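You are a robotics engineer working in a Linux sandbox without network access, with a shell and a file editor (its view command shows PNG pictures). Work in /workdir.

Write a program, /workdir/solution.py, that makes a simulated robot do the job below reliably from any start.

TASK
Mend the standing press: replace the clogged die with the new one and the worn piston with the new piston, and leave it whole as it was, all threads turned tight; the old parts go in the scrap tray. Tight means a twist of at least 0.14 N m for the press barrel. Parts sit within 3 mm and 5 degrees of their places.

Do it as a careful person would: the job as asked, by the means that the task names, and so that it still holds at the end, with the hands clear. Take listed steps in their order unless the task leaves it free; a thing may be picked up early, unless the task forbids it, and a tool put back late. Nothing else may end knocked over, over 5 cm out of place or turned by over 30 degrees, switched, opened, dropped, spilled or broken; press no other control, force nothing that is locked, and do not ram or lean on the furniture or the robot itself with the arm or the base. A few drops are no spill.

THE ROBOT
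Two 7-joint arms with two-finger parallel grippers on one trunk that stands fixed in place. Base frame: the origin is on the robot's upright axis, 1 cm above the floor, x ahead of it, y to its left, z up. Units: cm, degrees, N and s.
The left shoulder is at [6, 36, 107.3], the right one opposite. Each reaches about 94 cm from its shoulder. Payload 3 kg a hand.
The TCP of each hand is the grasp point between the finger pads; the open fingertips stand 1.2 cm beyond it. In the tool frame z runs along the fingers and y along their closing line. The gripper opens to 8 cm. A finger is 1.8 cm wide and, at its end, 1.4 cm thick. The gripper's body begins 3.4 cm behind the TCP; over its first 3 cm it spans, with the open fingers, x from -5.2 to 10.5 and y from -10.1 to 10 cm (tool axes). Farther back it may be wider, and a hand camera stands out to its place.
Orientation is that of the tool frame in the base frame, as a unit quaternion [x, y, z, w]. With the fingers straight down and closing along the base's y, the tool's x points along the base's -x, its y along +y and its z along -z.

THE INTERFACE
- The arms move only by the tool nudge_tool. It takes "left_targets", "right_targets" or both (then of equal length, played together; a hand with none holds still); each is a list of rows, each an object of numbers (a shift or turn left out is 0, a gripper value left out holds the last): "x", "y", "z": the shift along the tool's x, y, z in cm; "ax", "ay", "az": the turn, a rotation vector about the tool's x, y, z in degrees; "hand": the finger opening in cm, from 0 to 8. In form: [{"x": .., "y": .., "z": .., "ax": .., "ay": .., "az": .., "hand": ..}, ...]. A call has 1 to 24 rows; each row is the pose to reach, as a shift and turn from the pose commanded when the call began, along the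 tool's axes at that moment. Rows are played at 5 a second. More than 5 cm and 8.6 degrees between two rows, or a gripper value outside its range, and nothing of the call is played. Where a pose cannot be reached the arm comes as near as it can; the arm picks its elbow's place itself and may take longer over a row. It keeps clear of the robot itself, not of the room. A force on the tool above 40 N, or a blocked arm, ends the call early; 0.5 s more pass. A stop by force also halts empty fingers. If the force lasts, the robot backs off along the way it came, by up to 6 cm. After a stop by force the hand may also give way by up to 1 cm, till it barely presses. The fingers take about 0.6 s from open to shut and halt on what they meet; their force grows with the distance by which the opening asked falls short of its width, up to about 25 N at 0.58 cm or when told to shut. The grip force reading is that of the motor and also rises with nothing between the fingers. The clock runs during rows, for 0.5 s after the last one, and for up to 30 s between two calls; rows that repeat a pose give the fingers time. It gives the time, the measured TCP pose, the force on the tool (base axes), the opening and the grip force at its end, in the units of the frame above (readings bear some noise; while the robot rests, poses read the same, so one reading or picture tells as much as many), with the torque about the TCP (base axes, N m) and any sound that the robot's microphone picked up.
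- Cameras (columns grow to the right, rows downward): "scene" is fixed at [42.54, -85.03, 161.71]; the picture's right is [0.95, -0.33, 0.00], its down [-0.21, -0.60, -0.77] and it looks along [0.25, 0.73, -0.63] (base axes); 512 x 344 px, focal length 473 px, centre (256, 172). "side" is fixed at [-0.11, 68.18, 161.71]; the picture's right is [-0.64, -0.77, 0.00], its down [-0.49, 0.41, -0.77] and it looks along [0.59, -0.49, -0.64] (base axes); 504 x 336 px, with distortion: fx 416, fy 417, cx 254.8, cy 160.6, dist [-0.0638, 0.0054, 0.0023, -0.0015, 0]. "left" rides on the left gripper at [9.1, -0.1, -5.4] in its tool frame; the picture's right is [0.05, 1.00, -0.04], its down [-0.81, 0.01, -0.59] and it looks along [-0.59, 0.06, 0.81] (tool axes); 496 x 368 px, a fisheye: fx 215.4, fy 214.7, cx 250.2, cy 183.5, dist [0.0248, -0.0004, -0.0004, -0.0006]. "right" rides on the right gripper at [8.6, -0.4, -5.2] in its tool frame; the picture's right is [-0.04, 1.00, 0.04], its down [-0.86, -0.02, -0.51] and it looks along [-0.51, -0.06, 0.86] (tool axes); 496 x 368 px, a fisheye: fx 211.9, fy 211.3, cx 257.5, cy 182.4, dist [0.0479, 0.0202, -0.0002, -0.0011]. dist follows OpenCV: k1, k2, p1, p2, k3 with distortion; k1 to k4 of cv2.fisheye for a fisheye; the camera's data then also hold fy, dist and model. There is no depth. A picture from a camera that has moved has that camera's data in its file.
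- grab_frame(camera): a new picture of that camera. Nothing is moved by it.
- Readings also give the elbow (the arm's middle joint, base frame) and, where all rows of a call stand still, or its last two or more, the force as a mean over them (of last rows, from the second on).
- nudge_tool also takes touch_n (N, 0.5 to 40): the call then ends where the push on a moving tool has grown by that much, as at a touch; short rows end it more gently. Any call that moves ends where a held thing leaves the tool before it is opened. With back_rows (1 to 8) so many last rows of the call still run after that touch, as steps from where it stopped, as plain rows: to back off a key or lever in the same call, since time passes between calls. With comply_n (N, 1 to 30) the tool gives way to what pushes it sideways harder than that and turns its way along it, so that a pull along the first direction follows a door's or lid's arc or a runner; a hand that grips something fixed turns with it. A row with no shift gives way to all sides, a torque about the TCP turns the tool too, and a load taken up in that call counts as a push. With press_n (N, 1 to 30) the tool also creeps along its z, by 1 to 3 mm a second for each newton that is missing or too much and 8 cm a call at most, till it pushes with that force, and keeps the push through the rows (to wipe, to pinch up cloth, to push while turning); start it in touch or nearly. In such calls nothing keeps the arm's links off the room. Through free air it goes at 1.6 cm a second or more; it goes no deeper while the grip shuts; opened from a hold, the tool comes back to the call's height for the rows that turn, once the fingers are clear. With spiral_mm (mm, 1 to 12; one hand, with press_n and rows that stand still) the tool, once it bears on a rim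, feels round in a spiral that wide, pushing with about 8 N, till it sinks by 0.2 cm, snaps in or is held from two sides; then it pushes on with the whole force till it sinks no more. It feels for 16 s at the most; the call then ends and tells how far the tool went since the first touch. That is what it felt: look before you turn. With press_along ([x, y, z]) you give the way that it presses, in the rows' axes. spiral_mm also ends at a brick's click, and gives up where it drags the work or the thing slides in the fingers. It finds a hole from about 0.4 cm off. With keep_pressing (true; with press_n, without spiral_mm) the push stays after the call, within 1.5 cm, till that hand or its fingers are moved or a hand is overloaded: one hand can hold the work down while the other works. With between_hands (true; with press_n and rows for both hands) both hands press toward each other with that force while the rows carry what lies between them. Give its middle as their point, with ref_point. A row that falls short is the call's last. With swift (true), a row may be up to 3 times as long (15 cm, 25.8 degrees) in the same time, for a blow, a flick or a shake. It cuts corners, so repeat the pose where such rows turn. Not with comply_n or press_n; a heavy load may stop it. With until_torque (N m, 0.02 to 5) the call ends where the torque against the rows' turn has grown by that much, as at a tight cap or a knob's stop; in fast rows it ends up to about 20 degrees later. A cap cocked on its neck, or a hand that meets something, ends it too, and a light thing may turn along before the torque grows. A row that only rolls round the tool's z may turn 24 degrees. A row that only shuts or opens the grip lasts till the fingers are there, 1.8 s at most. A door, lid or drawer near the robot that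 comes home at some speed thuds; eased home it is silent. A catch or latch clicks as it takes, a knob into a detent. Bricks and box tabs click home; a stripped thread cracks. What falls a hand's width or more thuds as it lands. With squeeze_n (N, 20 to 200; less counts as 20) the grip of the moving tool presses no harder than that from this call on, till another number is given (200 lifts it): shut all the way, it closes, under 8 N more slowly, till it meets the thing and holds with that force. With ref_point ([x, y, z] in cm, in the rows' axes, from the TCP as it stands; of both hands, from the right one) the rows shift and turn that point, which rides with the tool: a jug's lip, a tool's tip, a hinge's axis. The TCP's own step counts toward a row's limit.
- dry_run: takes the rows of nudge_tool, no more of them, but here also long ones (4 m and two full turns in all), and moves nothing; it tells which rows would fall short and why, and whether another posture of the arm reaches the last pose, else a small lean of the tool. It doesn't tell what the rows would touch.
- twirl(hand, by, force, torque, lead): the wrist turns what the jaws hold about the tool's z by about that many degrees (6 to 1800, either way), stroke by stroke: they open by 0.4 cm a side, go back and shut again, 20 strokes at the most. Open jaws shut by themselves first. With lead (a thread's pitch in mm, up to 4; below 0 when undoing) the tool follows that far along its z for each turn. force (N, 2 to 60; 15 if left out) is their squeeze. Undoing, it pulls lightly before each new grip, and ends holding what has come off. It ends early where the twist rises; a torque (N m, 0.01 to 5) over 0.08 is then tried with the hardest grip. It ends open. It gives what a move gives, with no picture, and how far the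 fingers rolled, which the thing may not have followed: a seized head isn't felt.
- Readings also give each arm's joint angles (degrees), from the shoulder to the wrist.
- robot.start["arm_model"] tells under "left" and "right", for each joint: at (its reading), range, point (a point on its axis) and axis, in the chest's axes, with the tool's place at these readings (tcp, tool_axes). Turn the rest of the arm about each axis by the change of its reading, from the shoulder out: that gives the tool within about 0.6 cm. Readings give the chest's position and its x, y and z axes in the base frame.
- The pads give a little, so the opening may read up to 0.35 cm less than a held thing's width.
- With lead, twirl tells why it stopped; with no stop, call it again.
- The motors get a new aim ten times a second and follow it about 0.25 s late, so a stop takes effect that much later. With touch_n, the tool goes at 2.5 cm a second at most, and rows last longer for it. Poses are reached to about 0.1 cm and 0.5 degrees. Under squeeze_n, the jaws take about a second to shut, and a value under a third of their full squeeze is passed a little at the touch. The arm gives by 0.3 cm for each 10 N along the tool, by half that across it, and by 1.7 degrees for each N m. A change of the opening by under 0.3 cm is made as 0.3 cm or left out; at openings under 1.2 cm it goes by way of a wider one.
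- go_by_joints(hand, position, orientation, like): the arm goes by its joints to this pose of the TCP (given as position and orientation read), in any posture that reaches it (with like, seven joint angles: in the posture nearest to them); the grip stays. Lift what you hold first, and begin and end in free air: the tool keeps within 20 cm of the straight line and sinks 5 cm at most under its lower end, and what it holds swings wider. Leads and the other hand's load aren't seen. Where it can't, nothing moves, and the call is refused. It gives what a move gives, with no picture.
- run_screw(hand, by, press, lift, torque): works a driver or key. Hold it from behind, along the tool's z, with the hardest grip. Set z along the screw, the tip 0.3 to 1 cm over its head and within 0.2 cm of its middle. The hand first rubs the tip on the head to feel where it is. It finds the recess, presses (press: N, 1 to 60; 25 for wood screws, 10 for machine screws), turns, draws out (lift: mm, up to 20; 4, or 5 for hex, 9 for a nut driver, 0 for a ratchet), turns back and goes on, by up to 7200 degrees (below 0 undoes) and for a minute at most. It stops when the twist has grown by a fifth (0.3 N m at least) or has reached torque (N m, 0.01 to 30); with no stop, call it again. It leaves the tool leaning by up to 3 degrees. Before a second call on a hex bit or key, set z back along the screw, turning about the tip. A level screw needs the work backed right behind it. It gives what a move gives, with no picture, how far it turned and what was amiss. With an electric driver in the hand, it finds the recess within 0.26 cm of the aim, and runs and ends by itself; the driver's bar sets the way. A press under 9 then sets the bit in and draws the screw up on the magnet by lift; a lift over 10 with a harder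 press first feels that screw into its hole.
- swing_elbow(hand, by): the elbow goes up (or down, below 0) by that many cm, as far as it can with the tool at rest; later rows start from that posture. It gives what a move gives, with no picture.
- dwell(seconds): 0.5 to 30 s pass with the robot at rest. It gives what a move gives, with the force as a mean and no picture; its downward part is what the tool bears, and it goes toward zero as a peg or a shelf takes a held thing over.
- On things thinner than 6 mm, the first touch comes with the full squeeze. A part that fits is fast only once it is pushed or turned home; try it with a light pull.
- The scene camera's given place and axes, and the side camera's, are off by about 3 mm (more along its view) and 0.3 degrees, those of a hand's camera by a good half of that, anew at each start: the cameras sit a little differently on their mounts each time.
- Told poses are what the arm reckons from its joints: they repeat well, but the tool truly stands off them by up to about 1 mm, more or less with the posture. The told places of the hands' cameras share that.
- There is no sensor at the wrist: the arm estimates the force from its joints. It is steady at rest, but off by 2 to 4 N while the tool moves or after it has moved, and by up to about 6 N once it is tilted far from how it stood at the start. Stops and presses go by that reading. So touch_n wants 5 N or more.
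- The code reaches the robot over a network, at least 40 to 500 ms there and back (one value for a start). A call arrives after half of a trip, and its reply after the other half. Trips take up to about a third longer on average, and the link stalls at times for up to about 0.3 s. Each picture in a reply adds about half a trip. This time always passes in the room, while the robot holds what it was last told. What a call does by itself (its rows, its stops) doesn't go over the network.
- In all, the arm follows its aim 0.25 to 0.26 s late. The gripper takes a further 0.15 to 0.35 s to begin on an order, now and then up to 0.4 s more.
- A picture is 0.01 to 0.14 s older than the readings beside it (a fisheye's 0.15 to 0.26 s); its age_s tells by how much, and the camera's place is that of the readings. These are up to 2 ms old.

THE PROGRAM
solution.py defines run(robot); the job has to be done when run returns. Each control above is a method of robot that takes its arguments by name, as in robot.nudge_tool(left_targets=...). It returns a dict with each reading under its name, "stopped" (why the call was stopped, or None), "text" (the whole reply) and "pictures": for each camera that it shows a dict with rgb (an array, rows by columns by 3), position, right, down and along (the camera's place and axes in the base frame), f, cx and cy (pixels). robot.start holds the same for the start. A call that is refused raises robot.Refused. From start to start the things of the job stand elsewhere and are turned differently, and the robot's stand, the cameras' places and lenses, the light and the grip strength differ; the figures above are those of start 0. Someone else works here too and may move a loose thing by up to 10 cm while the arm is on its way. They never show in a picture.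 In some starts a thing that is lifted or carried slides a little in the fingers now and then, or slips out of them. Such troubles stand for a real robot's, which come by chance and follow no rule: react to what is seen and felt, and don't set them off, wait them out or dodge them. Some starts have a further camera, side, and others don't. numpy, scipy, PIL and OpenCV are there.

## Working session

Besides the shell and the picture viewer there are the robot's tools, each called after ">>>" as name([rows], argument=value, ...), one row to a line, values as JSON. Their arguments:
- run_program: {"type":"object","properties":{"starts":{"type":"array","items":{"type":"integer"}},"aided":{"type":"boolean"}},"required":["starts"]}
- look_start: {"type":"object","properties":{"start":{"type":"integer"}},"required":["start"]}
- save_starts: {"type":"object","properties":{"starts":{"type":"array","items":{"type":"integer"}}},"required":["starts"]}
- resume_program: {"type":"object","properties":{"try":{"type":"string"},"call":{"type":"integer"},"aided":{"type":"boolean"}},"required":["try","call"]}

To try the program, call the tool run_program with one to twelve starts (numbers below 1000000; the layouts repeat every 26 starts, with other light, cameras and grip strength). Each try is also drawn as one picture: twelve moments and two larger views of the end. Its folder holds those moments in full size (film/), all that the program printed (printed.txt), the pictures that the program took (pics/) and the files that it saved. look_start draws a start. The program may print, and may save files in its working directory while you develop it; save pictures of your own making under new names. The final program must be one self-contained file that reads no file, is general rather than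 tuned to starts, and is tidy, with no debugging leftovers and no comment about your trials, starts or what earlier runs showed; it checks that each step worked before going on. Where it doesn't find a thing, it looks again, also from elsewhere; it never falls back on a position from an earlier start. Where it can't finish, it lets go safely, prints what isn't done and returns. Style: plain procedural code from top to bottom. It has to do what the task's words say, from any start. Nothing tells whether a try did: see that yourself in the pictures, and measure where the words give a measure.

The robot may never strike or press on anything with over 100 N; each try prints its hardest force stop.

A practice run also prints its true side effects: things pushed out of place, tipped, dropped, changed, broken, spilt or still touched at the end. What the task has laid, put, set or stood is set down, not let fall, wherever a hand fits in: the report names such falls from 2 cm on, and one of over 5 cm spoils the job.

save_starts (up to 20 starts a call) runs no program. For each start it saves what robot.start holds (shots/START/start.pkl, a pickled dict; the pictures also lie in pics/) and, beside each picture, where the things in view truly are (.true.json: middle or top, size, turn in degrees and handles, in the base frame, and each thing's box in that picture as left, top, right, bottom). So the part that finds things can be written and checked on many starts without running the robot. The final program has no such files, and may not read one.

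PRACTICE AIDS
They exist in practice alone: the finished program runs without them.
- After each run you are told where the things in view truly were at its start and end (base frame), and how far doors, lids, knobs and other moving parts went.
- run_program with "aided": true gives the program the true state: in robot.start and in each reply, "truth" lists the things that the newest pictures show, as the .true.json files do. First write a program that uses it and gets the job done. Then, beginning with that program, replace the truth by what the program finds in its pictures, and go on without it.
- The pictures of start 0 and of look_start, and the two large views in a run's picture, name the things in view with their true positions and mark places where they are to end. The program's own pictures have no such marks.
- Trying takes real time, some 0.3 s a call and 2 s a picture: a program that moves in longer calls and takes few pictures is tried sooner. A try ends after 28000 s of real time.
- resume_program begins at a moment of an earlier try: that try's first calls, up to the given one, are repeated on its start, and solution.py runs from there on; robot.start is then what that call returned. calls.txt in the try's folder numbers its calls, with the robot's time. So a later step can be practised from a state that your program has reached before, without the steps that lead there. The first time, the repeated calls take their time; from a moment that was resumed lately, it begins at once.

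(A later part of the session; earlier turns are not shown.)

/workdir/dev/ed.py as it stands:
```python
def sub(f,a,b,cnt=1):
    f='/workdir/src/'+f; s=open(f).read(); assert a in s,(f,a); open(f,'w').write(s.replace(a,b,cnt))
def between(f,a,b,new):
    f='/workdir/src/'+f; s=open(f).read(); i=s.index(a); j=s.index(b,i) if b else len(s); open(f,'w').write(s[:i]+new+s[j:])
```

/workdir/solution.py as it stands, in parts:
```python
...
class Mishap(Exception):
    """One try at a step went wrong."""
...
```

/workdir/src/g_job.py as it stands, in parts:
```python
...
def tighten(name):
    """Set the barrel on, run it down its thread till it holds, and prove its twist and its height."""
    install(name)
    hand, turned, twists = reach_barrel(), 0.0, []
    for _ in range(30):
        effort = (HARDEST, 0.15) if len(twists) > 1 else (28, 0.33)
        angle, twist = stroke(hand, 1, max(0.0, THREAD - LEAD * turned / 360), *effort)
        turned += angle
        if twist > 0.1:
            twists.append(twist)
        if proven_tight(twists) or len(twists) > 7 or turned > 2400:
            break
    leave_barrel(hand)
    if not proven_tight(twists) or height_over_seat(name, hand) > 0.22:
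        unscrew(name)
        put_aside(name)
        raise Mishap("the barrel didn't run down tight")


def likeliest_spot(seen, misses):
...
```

```bash
cd /workdir && cat src/b_vision.py src/c_fit.py
```

```text
# ---------------------------------------------------------------- shapes of the things

def box(x, y, z):
    spans = np.array([s if np.ndim(s) else (-s, s) for s in (x, y, z)], float)
    return "box", spans.mean(1), (spans[:, 1] - spans[:, 0]) / 2


def cylinder(radius, z, x=0.0, kind="cylinder"):
    return kind, np.array([x, 0.0, sum(z) / 2]), np.array([radius, radius, (z[1] - z[0]) / 2])


def hole(radius, z, x=0.0):
    return cylinder(radius, (z, z), x, "hole")


# Proportions of a press whose bar is 27 long; the true size is measured.
ROD_X, ROD_TOP, NECK_TOP = 11.5, 15.4, 5.45
SHAPES = {
    "stand": [box(13.5, 3.0, (3.0, 4.6)), box((-13, -10), 4.5, (0, 3.0)),
              box((10, 13), 4.5, (0, 3.0)), cylinder(1.84, (4.6, NECK_TOP)),
              cylinder(0.39, (4.6, ROD_TOP), -ROD_X), cylinder(0.39, (4.6, ROD_TOP), ROD_X)],
    "bar": [box(13.5, 1.5, 0.7), *(hole(0.49, z, x) for z in (-0.7, 0.7) for x in (-ROD_X, ROD_X))],
    "barrel": [cylinder(2.22, (-3.4, -1.2)), cylinder(1.53, (-1.2, 3.4)), hole(1.3, 3.4)],
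    "piston": [cylinder(1.19, (-3.5, 2.15)), cylinder(1.5, (2.15, 3.5))],
    "die": [cylinder(1.5, (-0.7, 0.7))],
    "block": [box(7.0, 4.0, (0, 1.2)), cylinder(1.88, (1.2, 2.8), 3.5), hole(1.27, 2.8, 3.5)],
}
BEVEL = {"die": 0.045, "barrel": 0.02}


def thing(shape, point, axes=np.eye(3)):
    return dict(solids=SHAPES[shape], shape=shape, point=np.array(point, float), axes=axes, scale=cell.scale)


def to_base(item, points):
    return item["point"] + (np.asarray(points) * item["scale"]) @ item["axes"].T


def to_own(item, points):
    return (points - item["point"]) @ item["axes"] / item["scale"]


def hand_solids(width):
    """The fingers and the front of the gripper's body, in tool axes."""
    solids = [box(2.2, 10.1, (-10.0, -3.4))]
    for side in (-1, 1):
        for inner, outer, z in ((0.0, 1.45, (0.0, FINGERTIP)), (0.0, 2.3, (-1.5, 0.0)), (0.3, 3.2, (-3.4, -1.5))):
            solids.append(box(1.0, sorted((side * (width / 2 + inner), side * (width / 2 + outer))), z))
    return solids


def screened(item, eye, points, skin=0.03):
    """Which points have a solid of the item between them and the eye."""
    start = to_own(item, eye)
    rays = to_own(item, points) - start + 1e-9
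    found = np.zeros(len(points), bool)
    for kind, middle, half in item["solids"]:
        if kind == "hole":
            continue
        origin, half = start - middle, half - skin - BEVEL.get(item["shape"], 0.0)
        planes = np.stack([(-half - origin) / rays, (half - origin) / rays])
        enter, leave = planes.min(0), planes.max(0)
        if kind == "cylinder":
            square = (rays[:, :2] ** 2).sum(1)
            nearest = -(rays[:, :2] @ origin[:2]) / square
            chord = np.sqrt(np.maximum(nearest ** 2 - (origin[:2] @ origin[:2] - half[0] ** 2) / square, 0))
            enter[:, 0], leave[:, 0] = nearest - chord, nearest + chord
        found |= np.maximum(enter.max(1), 0) < np.minimum(leave.min(1), 1)
    return found


def outline(item, eye, spacing):
    """Points and directions along the item's edges as seen from the eye, in its own axes."""
    eye = to_own(item, eye)
    points, directions, segments = [], [], []
    for kind, middle, half in item["solids"]:
        if kind == "box":
            for k in range(3):
                for signs in ((0, 1, 1), (0, 1, -1), (0, -1, 1), (0, -1, -1)):
                    segments.append((middle + half * np.roll(signs, k), half * np.eye(3)[k]))
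            continue
        angles = np.linspace(0, 2 * np.pi, max(10, int(12 * half[0] / spacing)), endpoint=False)
        ring = np.stack([np.cos(angles), np.sin(angles), 0 * angles], 1)
        bevel = BEVEL.get(item["shape"], 0.0) * (kind == "cylinder")
        for end in {bevel - half[2], half[2] - bevel}:
            points.append(middle + (half[0] - bevel) * ring + end * UP)
            directions.append(np.cross(UP, ring))
        spread = np.degrees(np.arccos(min(1.0, half[0] / length((eye - middle)[:2]))))
        if kind == "cylinder" and spread > 20:
            for side in (-1, 1):
                segments.append((middle + half[0] * heading(bearing(eye - middle) + side * spread), half * UP))
    for middle, half in segments:
        count = max(2, int(2 * length(half) / spacing))
        points.append(middle + np.outer((np.arange(count) + 0.5) / count * 2 - 1, half))
        directions.append(np.tile(unit(half), (count, 1)))
    return np.vstack(points), np.vstack(directions)


# ---------------------------------------------------------------- pictures

def camera(view):
    """The place and axes of a view's camera, with the correction found for its bracket."""
    trim = cell.trim[view["hand"]]
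    return view["eye"] + view["tool"][1] @ trim[:3], view["axes"] @ turn(trim[3:])


def project(view, points):
    eye, axes = camera(view)
    local = (points - eye) @ axes
    off_axis = length(local[..., :2]) + 1e-9
    angle = np.minimum(np.arctan2(off_axis, local[..., 2]), 1.5)
    bent = angle * np.polyval(np.r_[view["dist"][::-1], 1.0], angle ** 2)
    return local[..., :2] * (bent / off_axis)[..., None] * view["focal"] + view["centre"]


def sample(image, pixels):
    flat = pixels.reshape(-1, 2).astype(np.float32)
    grid = np.resize(flat, (len(flat) // 1000 + 1, 1000, 2))
    values = cv2.remap(image, grid, None, cv2.INTER_LINEAR).reshape((-1,) + image.shape[2:])
    return values[:len(flat)].reshape(pixels.shape[:-1] + image.shape[2:])


def ramp(values, zero, one):
    return np.clip((values - zero) / (one - zero), 0, 1)


def covered(view, item):
    """The pixels that an item covers."""
    mask = np.zeros(view["rgb"].shape[:2], np.uint8)
    for kind, middle, half in item["solids"]:
        # The lens bends long boxes, so they are drawn piece by piece.
        way = np.eye(3)[half.argmax()]
        count = int(np.ceil(half.max() / 2)) if kind == "box" else 1
        piece = half * (1 - way + way / count)
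        for k in range(1 - count, count, 2):
            solid = kind, middle + k * way * piece, piece
            pixels = project(view, to_base(item, outline(dict(item, solids=[solid]), view["eye"], 0.4)[0]))
            cv2.fillConvexPoly(mask, cv2.convexHull(pixels.round().astype(np.int32)), 1)
    return mask > 0


def make_view(hand, picture):
    """A hand camera's picture with its geometry. The white gripper in it tells the colour cast."""
    point, axes = tool(hand)
    view = dict(hand=hand, tool=(point, axes), eye=np.array(picture["position"], float),
                axes=np.stack([picture[k] for k in ("right", "down", "along")], 1), dist=np.array(picture["dist"]),
                focal=np.array([picture["f"], picture["fy"]]), centre=np.array([picture["cx"], picture["cy"]]),
                rgb=picture["rgb"].astype(np.float32))
    rows, columns = np.indices(view["rgb"].shape[:2])
    lens = np.hypot(columns - picture["cx"], rows - picture["cy"]) < 0.48 * rows.shape[1]
    gripper = dict(point=point, axes=axes, scale=1.0, solids=hand_solids(opening(hand)))
    view["clear"] = ndimage.binary_erosion(lens & ~covered(view, gripper), iterations=3).astype(np.float32)
    body = lens & covered(view, dict(gripper, solids=[box(1.2, 6.0, (-7.0, -3.9))]))
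    logs = np.log(cv2.GaussianBlur(view["rgb"], (0, 0), 0.8) + 4)
    view.update(red=logs[..., 0] - logs[..., 1], blue=logs[..., 2] - logs[..., 1], light=logs.mean(2))
    if body.any() and len(cell.casts[hand]) < 10:
        cell.casts[hand].append([np.median(view["red"][body]), np.median(view["blue"][body])])
    return view


def look(hand):
    """A fresh view, taken once the lagging camera has caught up with the arm."""
    cell.reading = cell.robot.dwell(seconds=0.5)
    return make_view(hand, cell.robot.grab_frame(camera=hand)["pictures"][hand])


def colour_map(view, colour):
    """How well each pixel has one of the colours of the job's things (0 to 1)."""
    cast = np.mean(cell.casts[view["hand"]], 0).tolist()
    red, blue, light = view["red"] - cast[0], view["blue"] - cast[1], view["light"]
    glare = ramp(light, 5.33, 5.43)
    warm, purple = red - blue, red + blue
    table = ramp(warm, -0.17, -0.3) * ramp(blue, -0.2, -0.08) * (1 - glare)
    if colour == "table":
        return table
    if colour == "wood":
        return ramp(red, 0.12, 0.22) * ramp(blue, -0.65, -0.45)
    if colour == "red":
        return ramp(red, 0.2, 0.3) * ramp(purple, 0.08, 0.22)
    if colour == "tan":
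        return ramp(warm, 0.02, 0.12) * ramp(red, 0.3, 0.2) * ramp(blue, -0.45, -0.3)
    if colour == "pink":
        return ramp(purple, 0.08, 0.2) * ramp(blue, -0.06, 0.03) * ramp(red, 0.0, 0.1)
    light = light - np.average(light, weights=table * view["clear"] + 1e-6)
    if colour == "brass":
        brass = ramp(purple, -0.15, -0.35) * ramp(red, -0.3, -0.15)
        return np.maximum(brass, glare * ndimage.maximum_filter(brass, 25))
    if colour == "white":
        return ramp(warm, -0.28, -0.18) * ramp(warm + 0.2 * np.minimum(light, 0.3), 0.24, 0.14) \
            * ramp(np.abs(purple), 0.22, 0.12) * ramp(light, -0.8, -0.4)
    # Tarnished brass, with pale plugs in its holes.
    light = ndimage.grey_opening(light, 5)
    return ramp(warm - 0.1 * light, 0.0, 0.12) * ramp(red, 0.32, 0.22) * ramp(np.abs(purple + 0.22), 0.38, 0.24) \
        * ramp(light, 0.35, 0.12)


# ---------------------------------------------------------------- fitting shapes to edges

OPPONENT = np.array([[0.4, 0.9, 0.45], [0.4, -0.9, 0.45], [0.2, 0.0, -0.9]], np.float32)


def seen_edges(view, items, others, spacing):
    """The items' edge points that a view shows: owner, own place, pixel and normal in the picture."""
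    eye = camera(view)[0]
    outlines = [outline(item, eye, spacing) for item in items]
    owner = np.concatenate([np.full(len(points), k) for k, (points, _) in enumerate(outlines)])
    points = np.vstack([to_base(item, points) for item, (points, _) in zip(items, outlines)])
    ahead = np.vstack([to_base(item, points + 0.01 * ways) for item, (points, ways) in zip(items, outlines)])
    pixels = project(view, points)
    normals = unit(project(view, ahead) - pixels)[:, ::-1] * [1, -1]
    keep = sample(view["clear"], pixels) > 0.9
    for item in [*items, *others]:
        keep[keep] = ~screened(item, eye, points[keep])
    return owner[keep], np.vstack([points for points, _ in outlines])[keep], pixels[keep], normals[keep]


def nearest_edges(view, pixels, normals, reach):
    """How far along each normal the picture's best edge lies, and how distinct it is (0 to 1)."""
    steps = np.arange(-reach - 2, reach + 2.1, 0.5)
    grid = pixels[:, None] + steps[:, None] * normals[:, None]
    along = (normals[:, ::-1] * [1, -1])[:, None]
    colours = sum(sample(view["rgb"], grid + k * along) for k in (-1, 0, 1)) @ OPPONENT / 3
    slope = length(ndimage.gaussian_filter1d(colours, 1.5, axis=1, order=1, mode="nearest"))
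    slope *= 2 / (colours[..., 0].mean(1, keepdims=True) + 40)
    peaks = (slope >= np.roll(slope, 1, 1)) & (slope >= np.roll(slope, -1, 1)) & (np.abs(steps) <= reach)
    best = (np.sqrt(slope) * peaks * np.exp(-0.7 * (steps / reach) ** 2)).argmax(1)
    before, top, after = (slope[np.arange(len(best)), best + k] for k in (-1, 0, 1))
    offsets = steps[best] + np.clip(0.25 * (after - before) / (2 * top - before - after + 1e-9), -0.25, 0.25)
    return offsets, ramp(top, 0.02, 0.09) * peaks.any(1)


def crowded(pixels, normals):
    """Which edge points run so close beside another edge that blur merges the two."""
    gaps = pixels[None] - pixels[:, None]
    across = np.abs((gaps * normals[:, None]).sum(2))
    return ((across > 0.6) & (across < 3.5) & (length(gaps) < 5) & (np.abs(normals @ normals.T) > 0.97)).any(1)


def fit(build, spread, views, others=(), reaches=(5, 3, 2, 2), spacing=0.3, trim_spread=()):
    """Adjust the numbers of build(numbers), a list of items, till their edges lie on the pictures'.

    spread says how far each number may be expected to lie from zero. With trim_spread the place of
    the camera on its bracket is corrected too. Gives the items and the share of edges that match.
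    """
    count, hand = len(spread), views[0]["hand"]
    spread, trim = np.r_[spread, trim_spread], cell.trim[hand]
    numbers, share = np.zeros(len(spread)), 0.0

    def adopt(trial):
        if trim_spread:
            cell.trim[hand] = trim + trial[count:]
        return build(trial[:count])

    def misses(trial):
        items, rows = adopt(trial), []
        for view, owner, own, targets, normals, _ in matches:
            points = np.vstack([to_base(item, own[owner == k]) for k, item in enumerate(items)])
            rows.append(((project(view, points) - targets) * normals).sum(1))
        return np.concatenate(rows)

    for reach in reaches:
        matches = []
        for view in views:
            owner, own, pixels, normals = seen_edges(view, adopt(numbers), others, spacing)
            if len(owner) > 3:
                offsets, weights = nearest_edges(view, pixels, normals, reach)
                weights = np.stack([weights, np.where(crowded(pixels, normals), 0.15, 1.0)], 1)
                matches.append((view, owner, own, pixels + offsets[:, None] * normals, normals, weights))
        if not matches:
            return adopt(numbers), 0.0
        distinct, alone = np.vstack([match[-1] for match in matches]).T
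        errors = misses(numbers)
        slopes = np.stack([(misses(numbers + 1e-3 * step) - errors) / 1e-3 for step in np.diag(spread)], 1)
        change = np.zeros(len(spread))
        for _ in range(4):
            weights = distinct * alone / (1 + ((errors + slopes @ change) / (0.25 * reach)) ** 2) ** 2
            change = -np.linalg.solve(slopes.T @ (slopes * weights[:, None]) + np.eye(len(spread)),
                                      slopes.T @ (weights * errors) + numbers / spread)
        numbers += change * spread
        share = np.average(np.sqrt(distinct) * np.exp(-(errors + slopes @ change) ** 2 / 2), weights=alone)
    return adopt(numbers), share


def shifted(items, shift, rotation=(0.0, 0.0, 0.0), growth=0.0):
    """The items moved, turned and scaled as one body about the first one's origin."""
    pivot, axes = items[0]["point"], turn(rotation)
    return [dict(item, point=pivot + shift + axes @ (item["point"] - pivot) * (1 + growth),
                 axes=axes @ item["axes"], scale=item["scale"] * (1 + growth)) for item in items]
```

```bash
cd /workdir && cat src/d_find.py
```

```text
# ---------------------------------------------------------------- finding things

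PARTS = {"bar": ("bar", "red"), "barrel": ("barrel", "brass"), "block": ("block", "tan"),
         "stand": ("stand", "wood"),
         "worn piston": ("piston", "pink"), "new piston": ("piston", "white"),
         "clogged die": ("die", "tarnish"), "new die": ("die", "brass")}
SCRAP = ("worn piston", "clogged die")
GROUNDED = ("block", "stand")
# The press from the bottom up: the height of each part's middle, and how far above that it first meets its mate's rim.
SEAT_HEIGHT = {"die": 5.75, "barrel": 8.05, "piston": 9.95, "bar": 14.15}
RIM = {"die": 0.4, "barrel": 0.8, "piston": 5.0, "bar": 1.95}
MAP_CORNER, MAP_STEP, MAP_SIZE = np.array([30.0, -70.0]), 0.5, (180, 310)


def map_points(z):
    """The middles of the cells of the map of the work place, at one height."""
    return np.dstack([np.dstack(np.indices(MAP_SIZE)) * MAP_STEP + MAP_CORNER, np.full(MAP_SIZE, z)])


def map_value(grid, points, *layer):
    cells = np.clip(np.round((points[..., :2] - MAP_CORNER) / MAP_STEP), 0, np.subtract(MAP_SIZE, 1)).astype(int)
    return grid[(*layer, cells[..., 0], cells[..., 1])]


def seen_at(views, images, points, others=(), doubt=0.3):
    """The mean of per-view images at points in the room, over the views that show each point."""
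    total, count = np.zeros(points.shape[:-1]), np.full(points.shape[:-1], doubt)
    for view, image in zip(views, images):
        pixels = project(view, points)
        shown = sample(view["clear"], pixels) > 0.5
        for item in others:
            shown[shown] = ~screened(item, camera(view)[0], points[shown], -0.15)
        total += shown * sample(image, pixels)
        count += shown
    return total / count


def seat(name, stand=None):
    """A part as it sits in the whole press."""
    stand, shape = stand or cell.things["stand"], PARTS[name][0]
    return dict(stand, solids=SHAPES[shape], shape=shape, point=to_base(stand, UP * SEAT_HEIGHT[shape]))


def whole_press(stand):
    return [stand, seat("bar", stand), seat("barrel", stand), seat("worn piston", stand)]


def strongest(scores, count, apart):
    """The indices of the highest peaks of an array."""
    peaks = np.argwhere((scores == ndimage.maximum_filter(scores, apart)) & (scores > 0))
    return [tuple(peak) for peak in peaks[np.argsort(-scores[tuple(peaks.T)])[:count]]]


def find_press(views):
    """The whole press, from its bar and bench as two wooden strips one above the other."""
    woods = [colour_map(view, "wood") for view in views]
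    tables, yaws = np.arange(66.0, 83.0, 2.0), np.arange(0, 180, 6)
    layers = [seen_at(views, woods, map_points(z)) for z in np.arange(tables[0] + 4, tables[-1] + 15, 2.0)]
    offsets = (np.dstack([*np.indices((71, 71)), np.full((71, 71), 35)]) - 35) * MAP_STEP
    scores = np.zeros((len(tables), len(yaws)) + MAP_SIZE, np.float32)
    for k, yaw in enumerate(yaws):
        along, across = np.abs(offsets @ heading(yaw)), np.abs(offsets @ heading(yaw + 90))
        kernels = []
        for half in (3.0, 1.5):
            inside = (along < 13) & (across < half)
            around = (along < 16.5) & (across < half + 3) & ~inside
            kernels.append(inside / inside.sum() - 0.8 * around / around.sum())
        for j in range(len(tables)):
            scores[j, k] = np.minimum(cv2.filter2D(layers[j], -1, kernels[0]), cv2.filter2D(layers[j + 5], -1, kernels[1]))
    fits = []
    for j, k, row, column in strongest(scores, 5, (1, 5, 9, 9)):
        guess = whole_press(thing("stand", map_points(tables[j])[row, column], turn(UP * yaws[k])))
        fits.append(fit(lambda n: shifted(guess, n[:3], UP * n[3], n[4]), [2, 2, 2, 5, 0.04], views,
                        reaches=(9, 7, 5, 4, 3, 2), spacing=0.8))
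    items, share = max(fits, key=lambda found: found[1], default=(None, 0))
    return items[0] if share > 0.4 else None


def edge_points(item, spacing):
    """Points in the room along all edges of an item."""
    return to_base(item, outline(item, to_base(item, [50.0, 0.0, 0.0]), spacing)[0])


def end_of(item, side):
    """The middle of a part's top (side 1) or foot (side -1)."""
    return to_base(item, side * UP * max(side * middle[2] + half[2] for _, middle, half in item["solids"]))


def lowest(item):
    return edge_points(item, 0.4)[:, 2].min()


def attitudes(shape):
    """The ways in which a loose thing of this shape may lie."""
    if shape in ("bar", "stand", "block"):
        return [turn(UP * yaw) for yaw in (range(0, 360, 15) if shape == "block" else range(0, 180, 6))]
    tips, step = ((0, 35, 90), 60) if shape == "die" else ((0, 90, 180), 20)
    return [turn(UP * yaw) @ turn([0, tip, 0]) for tip in tips for yaw in range(0, 360 if tip % 180 else 1, step)]


def leanings(item):
    """The ways in which a part may be propped up or tipped, about a plain guess at it."""
    if item["shape"] == "bar":
        angles = (-5, 0, 5), range(-30, 31, 10), (0, 45, 90, 135)
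    elif 1 < tilt(item) < 179:
        angles = (-20, -10, 0, 10, 20), range(-48, 49, 12), (0,)
    else:
        angles = range(0, 360, 30), (12, 24, 36, 48), (0,)
    return [turn(UP * yaw) @ item["axes"] @ turn([0, pitch, 0]) @ turn([tip, 0, 0])
            for yaw, pitch, tip in itertools.product(*angles)]


def tilt(item):
    return length(swing(UP, item["axes"][:, 2]))


def on_edge(item):
    return item["shape"] == "bar" and abs(item["axes"][2, 1]) > abs(item["axes"][2, 2])


def rest(name, item, match, views):
    """Prefer a pose in which the part stands flat on something, if the pictures bear it out."""
    axis = item["axes"][:, 2] * (-1 if item["shape"] == "die" and tilt(item) > 90 else 1)
    if name == "bar":
        item = dict(item, axes=item["axes"] @ turn([180 * (item["axes"][2, 1:].sum() < 0), 0, 0]))
        level = turn(UP * bearing(item["axes"][:, 0])) @ turn([90 * on_edge(item), 0, 0])
    else:
        item = dict(item, axes=turn(UP * bearing(axis)) @ turn([0, length(swing(UP, axis)), 0]))
        level = turn([0, 0 if axis[2] > 0 else 180, 0])
    choices = [(item, match - 0.05)]
    if level[:, 2] @ item["axes"][:, 2] > 0.7:
        flat = dict(item, axes=level)
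        under = at_height(item["point"], lowest(flat))[None]
        floors = [cell.table] + [to_base(other, solid[1] + solid[2] * UP)[2] for other in other_things(name)
                                 for solid in other["solids"] if distance(dict(other, solids=[solid]), under) < 1.5]
        for floor in floors:
            if abs(floor - lowest(flat)) < 1.5:
                guess = dict(flat, point=flat["point"] + UP * (floor - lowest(flat)))
                choices.append(judge(name, guess, views, [0.5, 0.5, 1e-4, 1e-4, 1e-4, 3]))
    return max(choices, key=lambda pair: pair[1])


def overlap(item, places, views, colours):
    """How well the item's silhouette, put at each of the places, covers its colour and no more."""
    shared, joint = np.zeros(len(places)), np.full(len(places), 0.1)
    for view, colour in zip(views, colours):
        inside = covered(view, item)
        if inside.sum() < 20:
            continue
        band = int(2 + 0.2 * np.sqrt(inside.sum()))
        around = cv2.dilate(inside.astype(np.uint8), np.ones((2 * band + 1,) * 2)) > inside
        left, top, width, height = cv2.boundingRect((inside | around).astype(np.uint8))
        window = np.s_[top:top + height, left:left + width]
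        corners = project(view, places) - project(view, item["point"]) + [left, top]
        low = np.floor(np.clip(corners.min(0), -200, 500))
        size = tuple((np.clip(corners.max(0) - low, 0, 500) + [width + 2, height + 2]).astype(int).tolist())
        known, mine = (cv2.warpAffine(image, np.c_[np.eye(2), -low], size) for image in colour)
        hit, due, spill = (sample(cv2.matchTemplate(image, mask[window].astype(np.float32), cv2.TM_CCORR), corners - low)
                           for image, mask in ((mine, inside), (known, inside), (mine, around)))
        shared += hit / inside.sum()
        joint += (due + spill) / inside.sum()
    return shared / joint


def colour_evidence(name, views, point):
    """For each view, the pixels that can tell of a part near the point, and those with its colour."""
    evidence = []
    for view in views:
        known = view["clear"].copy()
        eye = camera(view)[0]
        across = turn(swing(UP, unit(point - eye)))[:, :2].T
        disc = point + np.mgrid[-6:6.1:0.25, -6:6.1:0.25].reshape(2, -1).T @ across
        blocked = np.zeros(len(disc), bool)
        for item in other_things(name):
            blocked |= screened(item, eye, disc + 2.0 * unit(eye - disc))
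        for pixel in project(view, disc[blocked]).round().astype(int).tolist():
            cv2.circle(known, pixel, int(1 + 45 / length(point - eye)), 0, -1)
        evidence.append((known, known * colour_map(view, PARTS[name][1]).astype(np.float32)))
    return evidence


def other_things(*names):
    """All things but the named ones, where the stand includes what is mounted on it."""
    names = (*names, *cell.mounted) if "stand" in names else names
    return [item for name, item in cell.things.items() if name not in names]


def marks_match(bar, views):
    """How well the bar's ends and holes match: only they tell where it lies along its length."""
    marks = dict(bar, solids=[box((x, x), 1.5, 0.7) for x in (-13.5, 13.5)] + bar["solids"][1:])
    return fit(lambda n: shifted([marks], n), [0.05] * 3, views, [bar, *other_things("bar")], (3, 2), 0.15)[1]


def judge(name, item, views, spread, reaches=(5, 3, 2)):
    """Refine a guess at a part's pose. Gives the part and how well it matches (0 to 1)."""
    (item,), share = fit(lambda n: shifted([item], n[:3], n[3:]), spread, views, other_things(name), reaches)
    if name == "bar":
        share *= ramp(marks_match(item, views), 0.1, 0.7)
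    sunk = item["shape"] == "piston" and distance(cell.things["barrel"], end_of(item, -1)) < 0
    shown = dict(item, solids=item["solids"][1:]) if sunk else item
    cover = overlap(shown, item["point"][None], views, colour_evidence(name, views, item["point"]))[0]
    return item, np.sqrt(max(0.0, share * cover))


def guess_poses(name, views, point, span, ways):
    """The three poses round a point, as (cover, item), in which a thing's silhouette covers its colour best."""
    shape, evidence, guesses = PARTS[name][0], colour_evidence(name, views, point), []
    steps = np.mgrid[-span:span + 0.1:1 / 3, -span:span + 0.1:1 / 3, -3:3.1:1 / 3].reshape(3, -1).T
    for axes in ways:
        item = thing(shape, point, axes)
        if name in GROUNDED or lowest(item) < cell.table:
            item["point"][2] += cell.table - lowest(item)
        gaps = lowest(item) + steps[:, 2] - cell.table
        places = item["point"] + steps[(gaps > -0.2) & (gaps < (0.2 if name in GROUNDED else 9))]
        covers = overlap(item, places, views, evidence)
        guesses.append((covers.max(), dict(item, point=places[covers.argmax()])))
    return sorted(guesses, key=lambda guess: -guess[0])[:3]


def search_press(name, views):
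    """The poses, with their matches, of a part that may have dropped into its seat or onto the rim over it."""
    shape = PARTS[name][0]
    if len(set(cell.mounted) - {name}) != list(SEAT_HEIGHT).index(shape):
        return []
    pitches, freedom, reaches = (range(-6, 7, 3), 3, (9, 7, 5, 3, 2)) if name == "bar" else ((0,), 1e-4, (5, 3, 2))
    return [judge(name, shifted([seat(name)], z * UP, pitch * seat(name)["axes"][:, 1])[0], views,
                  [0.2] * 3 + [freedom] * 3, reaches) for z in np.arange(0, RIM[shape] + 0.5, 0.5) for pitch in pitches]


def locate(name, views, near, radius):
    """Search views from several places for a loose part, however it lies. Gives it and its match."""
    (shape, colour), grounded = PARTS[name], name in GROUNDED
    heights = {"block": [0.6], "stand": [4.0]}.get(shape, np.arange(0.7, 9.0))
    cells = np.stack([map_points(cell.table + z) for z in heights])
    inside = (length((cells - near)[..., :2]) < radius) & cell.in_reach
    rivals = [item for item in other_things(name, *cell.lost) if item["shape"] in ("die", "piston", "barrel") and not grounded]
    for rival in rivals:
        inside[inside] = distance(rival, cells[inside]) > 0.8
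    scores = np.zeros(inside.shape)
    scores[inside] = seen_at(views, [colour_map(view, colour) for view in views], cells[inside], other_things(name), 0.6)
    blur = 4.0 if grounded else 1.5
    scores = ndimage.gaussian_filter(scores, (0.5, blur, blur)) - 0.8 * ndimage.gaussian_filter(scores, (0, 4 * blur, 4 * blur))
    span, guesses = {"bar": 12.0, "stand": 12.0, "block": 5.0}.get(shape, 2.5), []
    for peak in strongest(scores - 0.1, 5, (7, 9, 9)):
        guesses += guess_poses(name, views, cells[peak], span, attitudes(shape))
    if guesses and not grounded:
        _, plain = max(guesses, key=lambda guess: guess[0])
        guesses += guess_poses(name, views, plain["point"], min(span, 4.0), leanings(plain))
    spread = [1, 1, 1e-4, 1e-4, 1e-4, 10] if grounded else [1, 1, 1, 10, 10, 10]
    reaches = (9, 7, 5, 3, 2) if grounded or shape == "bar" else (5, 3, 2)
    guesses = [item for cover, item in guesses if cover > 0.7 * max(best for best, _ in guesses)]
    if shape == "bar":
        fits = [fit(lambda n: shifted([item], n[:3], n[3:]), spread, views, other_things(name), reaches) for item in guesses]
        guesses = [max((shifted([bar], x * bar["axes"][:, 0])[0] for x in np.arange(-8, 8, 0.25)),
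                       key=lambda item: marks_match(item, views))
                   for (bar,), _ in sorted(fits, key=lambda found: -found[1])[:3]]
    found = [judge(name, item, views, spread, reaches) for item in guesses]
    if shape == "block":
        found += [judge(name, shifted([item], 0, UP * 180)[0], views, spread) for item, _ in found]
    if not grounded:
        found = [rest(name, item, match, views) for item, match in found if not embedded(item, rivals)]
        found = [(item, match * (0.75 if embedded(item, other_things(name, *cell.lost)) else 1)) for item, match in found]
        found += search_press(name, views)
    return max(found, key=lambda pair: pair[1], default=(None, 0.0))


def distance(item, points):
    """The signed distance of points from the item's solids."""
    own, gaps = to_own(item, points), [np.full(points.shape[:-1], 99.0)]
    for kind, middle, half in item["solids"]:
        if kind != "hole":
            over = np.abs(own - middle) - half
            if kind == "cylinder":
                over = np.stack([length((own - middle)[..., :2]) - half[0], over[..., 2]], -1)
            gaps.append(length(np.maximum(over, 0)) + np.minimum(over.max(-1), 0))
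    return np.min(gaps, 0) * item["scale"]


def embedded(item, others):
    return any(distance(other, item["point"]) < 0.3 for other in others)


def dark_walls(view):
    return colour_map(view, "table") * ramp(cv2.morphologyEx(view["light"], cv2.MORPH_BLACKHAT, np.ones((35, 35))), 0.05, 0.45)


def find_tray(views):
    """The scrap tray, from its four dark walls round a floor of the table's colour, or None."""
    rim = 2.9
    cells = map_points(cell.table + 0.75 * rim)
    tables = [colour_map(view, "table") for view in views]
    dark = ndimage.maximum_filter(seen_at(views, map(dark_walls, views), cells, other_things("tray")), 2)
    floor = ramp(ndimage.uniform_filter(seen_at(views, tables, cells, other_things("tray"), 0.01), 20), 0.4, 0.65)
    halves, best = np.arange(10, 19), (0.13, None)
    for yaw in range(0, 90, 3):
        sides = []
        for way in (heading(yaw)[:2], heading(yaw + 90)[:2]):
            offsets = np.dstack(np.indices((25, 25))) - 12
            across, along = np.abs(offsets @ way), np.abs(offsets @ [way[1], -way[0]])
            core, flank = ramp(across, 1.2, 0.2) * (along < 9), ramp(np.abs(across - 4), 1.5, 0.5) * (along < 9)
            lines = cv2.filter2D(dark, -1, core / core.sum() - 0.7 * flank / flank.sum())
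            sides.append(np.array([np.minimum(*(cv2.warpAffine(lines, np.c_[np.eye(2), k * way[::-1]], MAP_SIZE[::-1])
                                                for k in (-half, half))) for half in halves]))
        first, second = (side.max(0) for side in sides)
        scores = floor * (np.minimum(first, second) + (first + second) / 2) / 2
        peak = np.unravel_index(scores.argmax(), MAP_SIZE)
        if scores[peak] > best[0]:
            x, y = (halves[side[:, peak[0], peak[1]].argmax()] * MAP_STEP for side in sides)
            solids = [box(x, y, (0, 0.5))] + [box((k * x - 0.5, k * x + 0.5), y, (0, rim)) for k in (-1, 1)] \
                + [box(x, (k * y - 0.5, k * y + 0.5), (0, rim)) for k in (-1, 1)]
            best = scores[peak], dict(solids=solids, shape="tray", point=at_height(cells[peak], cell.table),
                                      axes=turn(UP * yaw), scale=1.0)
    return best[1]


def map_clutter(views):
    """Chart the bare table, and how high the things that the job doesn't name may stand on it."""
    tables, plain = [], []
    for view in views:
        tables.append(ndimage.minimum_filter(colour_map(view, "table"), 3))
        detail = np.abs(cv2.GaussianBlur(view["light"], (0, 0), 0.7) - cv2.GaussianBlur(view["light"], (0, 0), 2.5))
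        plain.append(tables[-1] * ramp(ndimage.maximum_filter(detail, 3), 0.07, 0.035))
    cells = map_points(cell.table)
    known = np.zeros(MAP_SIZE, bool)
    for item in cell.things.values():
        for z in (0.5, 2.0, 4.0, 6.5):
            known |= distance(item, cells + z * UP) < 1.2
    marked = (seen_at(views, plain, cells, other_things()) < 0.55) & ~known
    cell.bare = ~ndimage.binary_opening(ndimage.binary_closing(marked, iterations=2) | marked, np.ones((4, 4)))
    patches, _ = ndimage.label(ndimage.binary_opening(cell.bare, iterations=2))
    main = np.argwhere(patches == map_value(patches, cell.things["stand"]["point"]))[:, ::-1]
    hull = cv2.convexHull(main.astype(np.int32))
    top = cv2.fillConvexPoly(np.zeros(MAP_SIZE, np.uint8), hull, 1) > 0
    cell.bare &= top
    cell.top = np.maximum.accumulate(top, 0)
    # Behind the table's front edge, a place counts as filled up to where some view shows the table through it.
    columns = np.flatnonzero(top.any(0))
    rows = top.argmax(0)[columns]
    slope = np.median(rows[30:] - rows[:-30]) / 30
    front = slope * np.arange(MAP_SIZE[1]) + np.median(rows - slope * columns)
    hidden = (np.arange(MAP_SIZE[0])[:, None] > front + 4) & ~cell.bare
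    heights = 2.2 * hidden
    for z in range(2, 28):
        hidden[hidden] = seen_at(views, tables, cells[hidden] + z * UP) < 0.05
        heights[hidden] = z + 1
    cell.clutter = np.array([cv2.dilate(heights, cv2.getStructuringElement(cv2.MORPH_ELLIPSE, (4 * radius + 1,) * 2))
                             for radius in range(7)])
    reach = np.min([length((cells - shoulder)[..., :2]) for shoulder in SHOULDER.values()], 0)
    cell.in_reach = cell.top & (reach < 93) & (ndimage.minimum_filter(heights, 5) < 14)
```

```bash
cd /workdir && python - <<'E'
exec(open('/workdir/dev/ed.py').read())
sub('g_job.py','''        raise Mishap("the barrel didn't run down tight")
''','''        raise Mishap("the barrel didn't run down tight")
    print(f"The barrel is tight: it held against {max(twists):.2f} N m.")
''')
E
cat src/*.py > solution.py && python - <<'E'
import ast,re,builtins
s=open('/workdir/solution.py').read(); t=ast.parse(s)
defs=[n.name for n in t.body if isinstance(n,(ast.FunctionDef,ast.ClassDef))]
print('unused',[d for d in defs if len(re.findall(r'\b%s\b'%d,s))<2], 'dups',len(defs)-len(set(defs)))
print(max(len(l) for l in s.split('\n')), s.count('\n'), re.findall(r'open\(|pickle|truth|start \d+',s))
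for f in [n for n in ast.walk(t) if isinstance(n,ast.FunctionDef)]:
    st={n.id for n in ast.walk(f) if isinstance(n,ast.Name) and isinstance(n.ctx,ast.Store)}|{a.arg for a in f.args.args}
    ld={n.id for n in ast.walk(f) if isinstance(n,ast.Name) and isinstance(n.ctx,ast.Load)}
    if st-ld-{'_'}: print(f.name,st-ld-{'_'})
print([m.start() for m in re.finditer(r'\n\n\n\n',s)], [s[m.start()-30:m.end()+10] for m in re.finditer(r'[^\n]\n\n# ---',s)])
E
python -c "import solution"
```

```text
unused [] dups 0
130 1934 []
[] []
```

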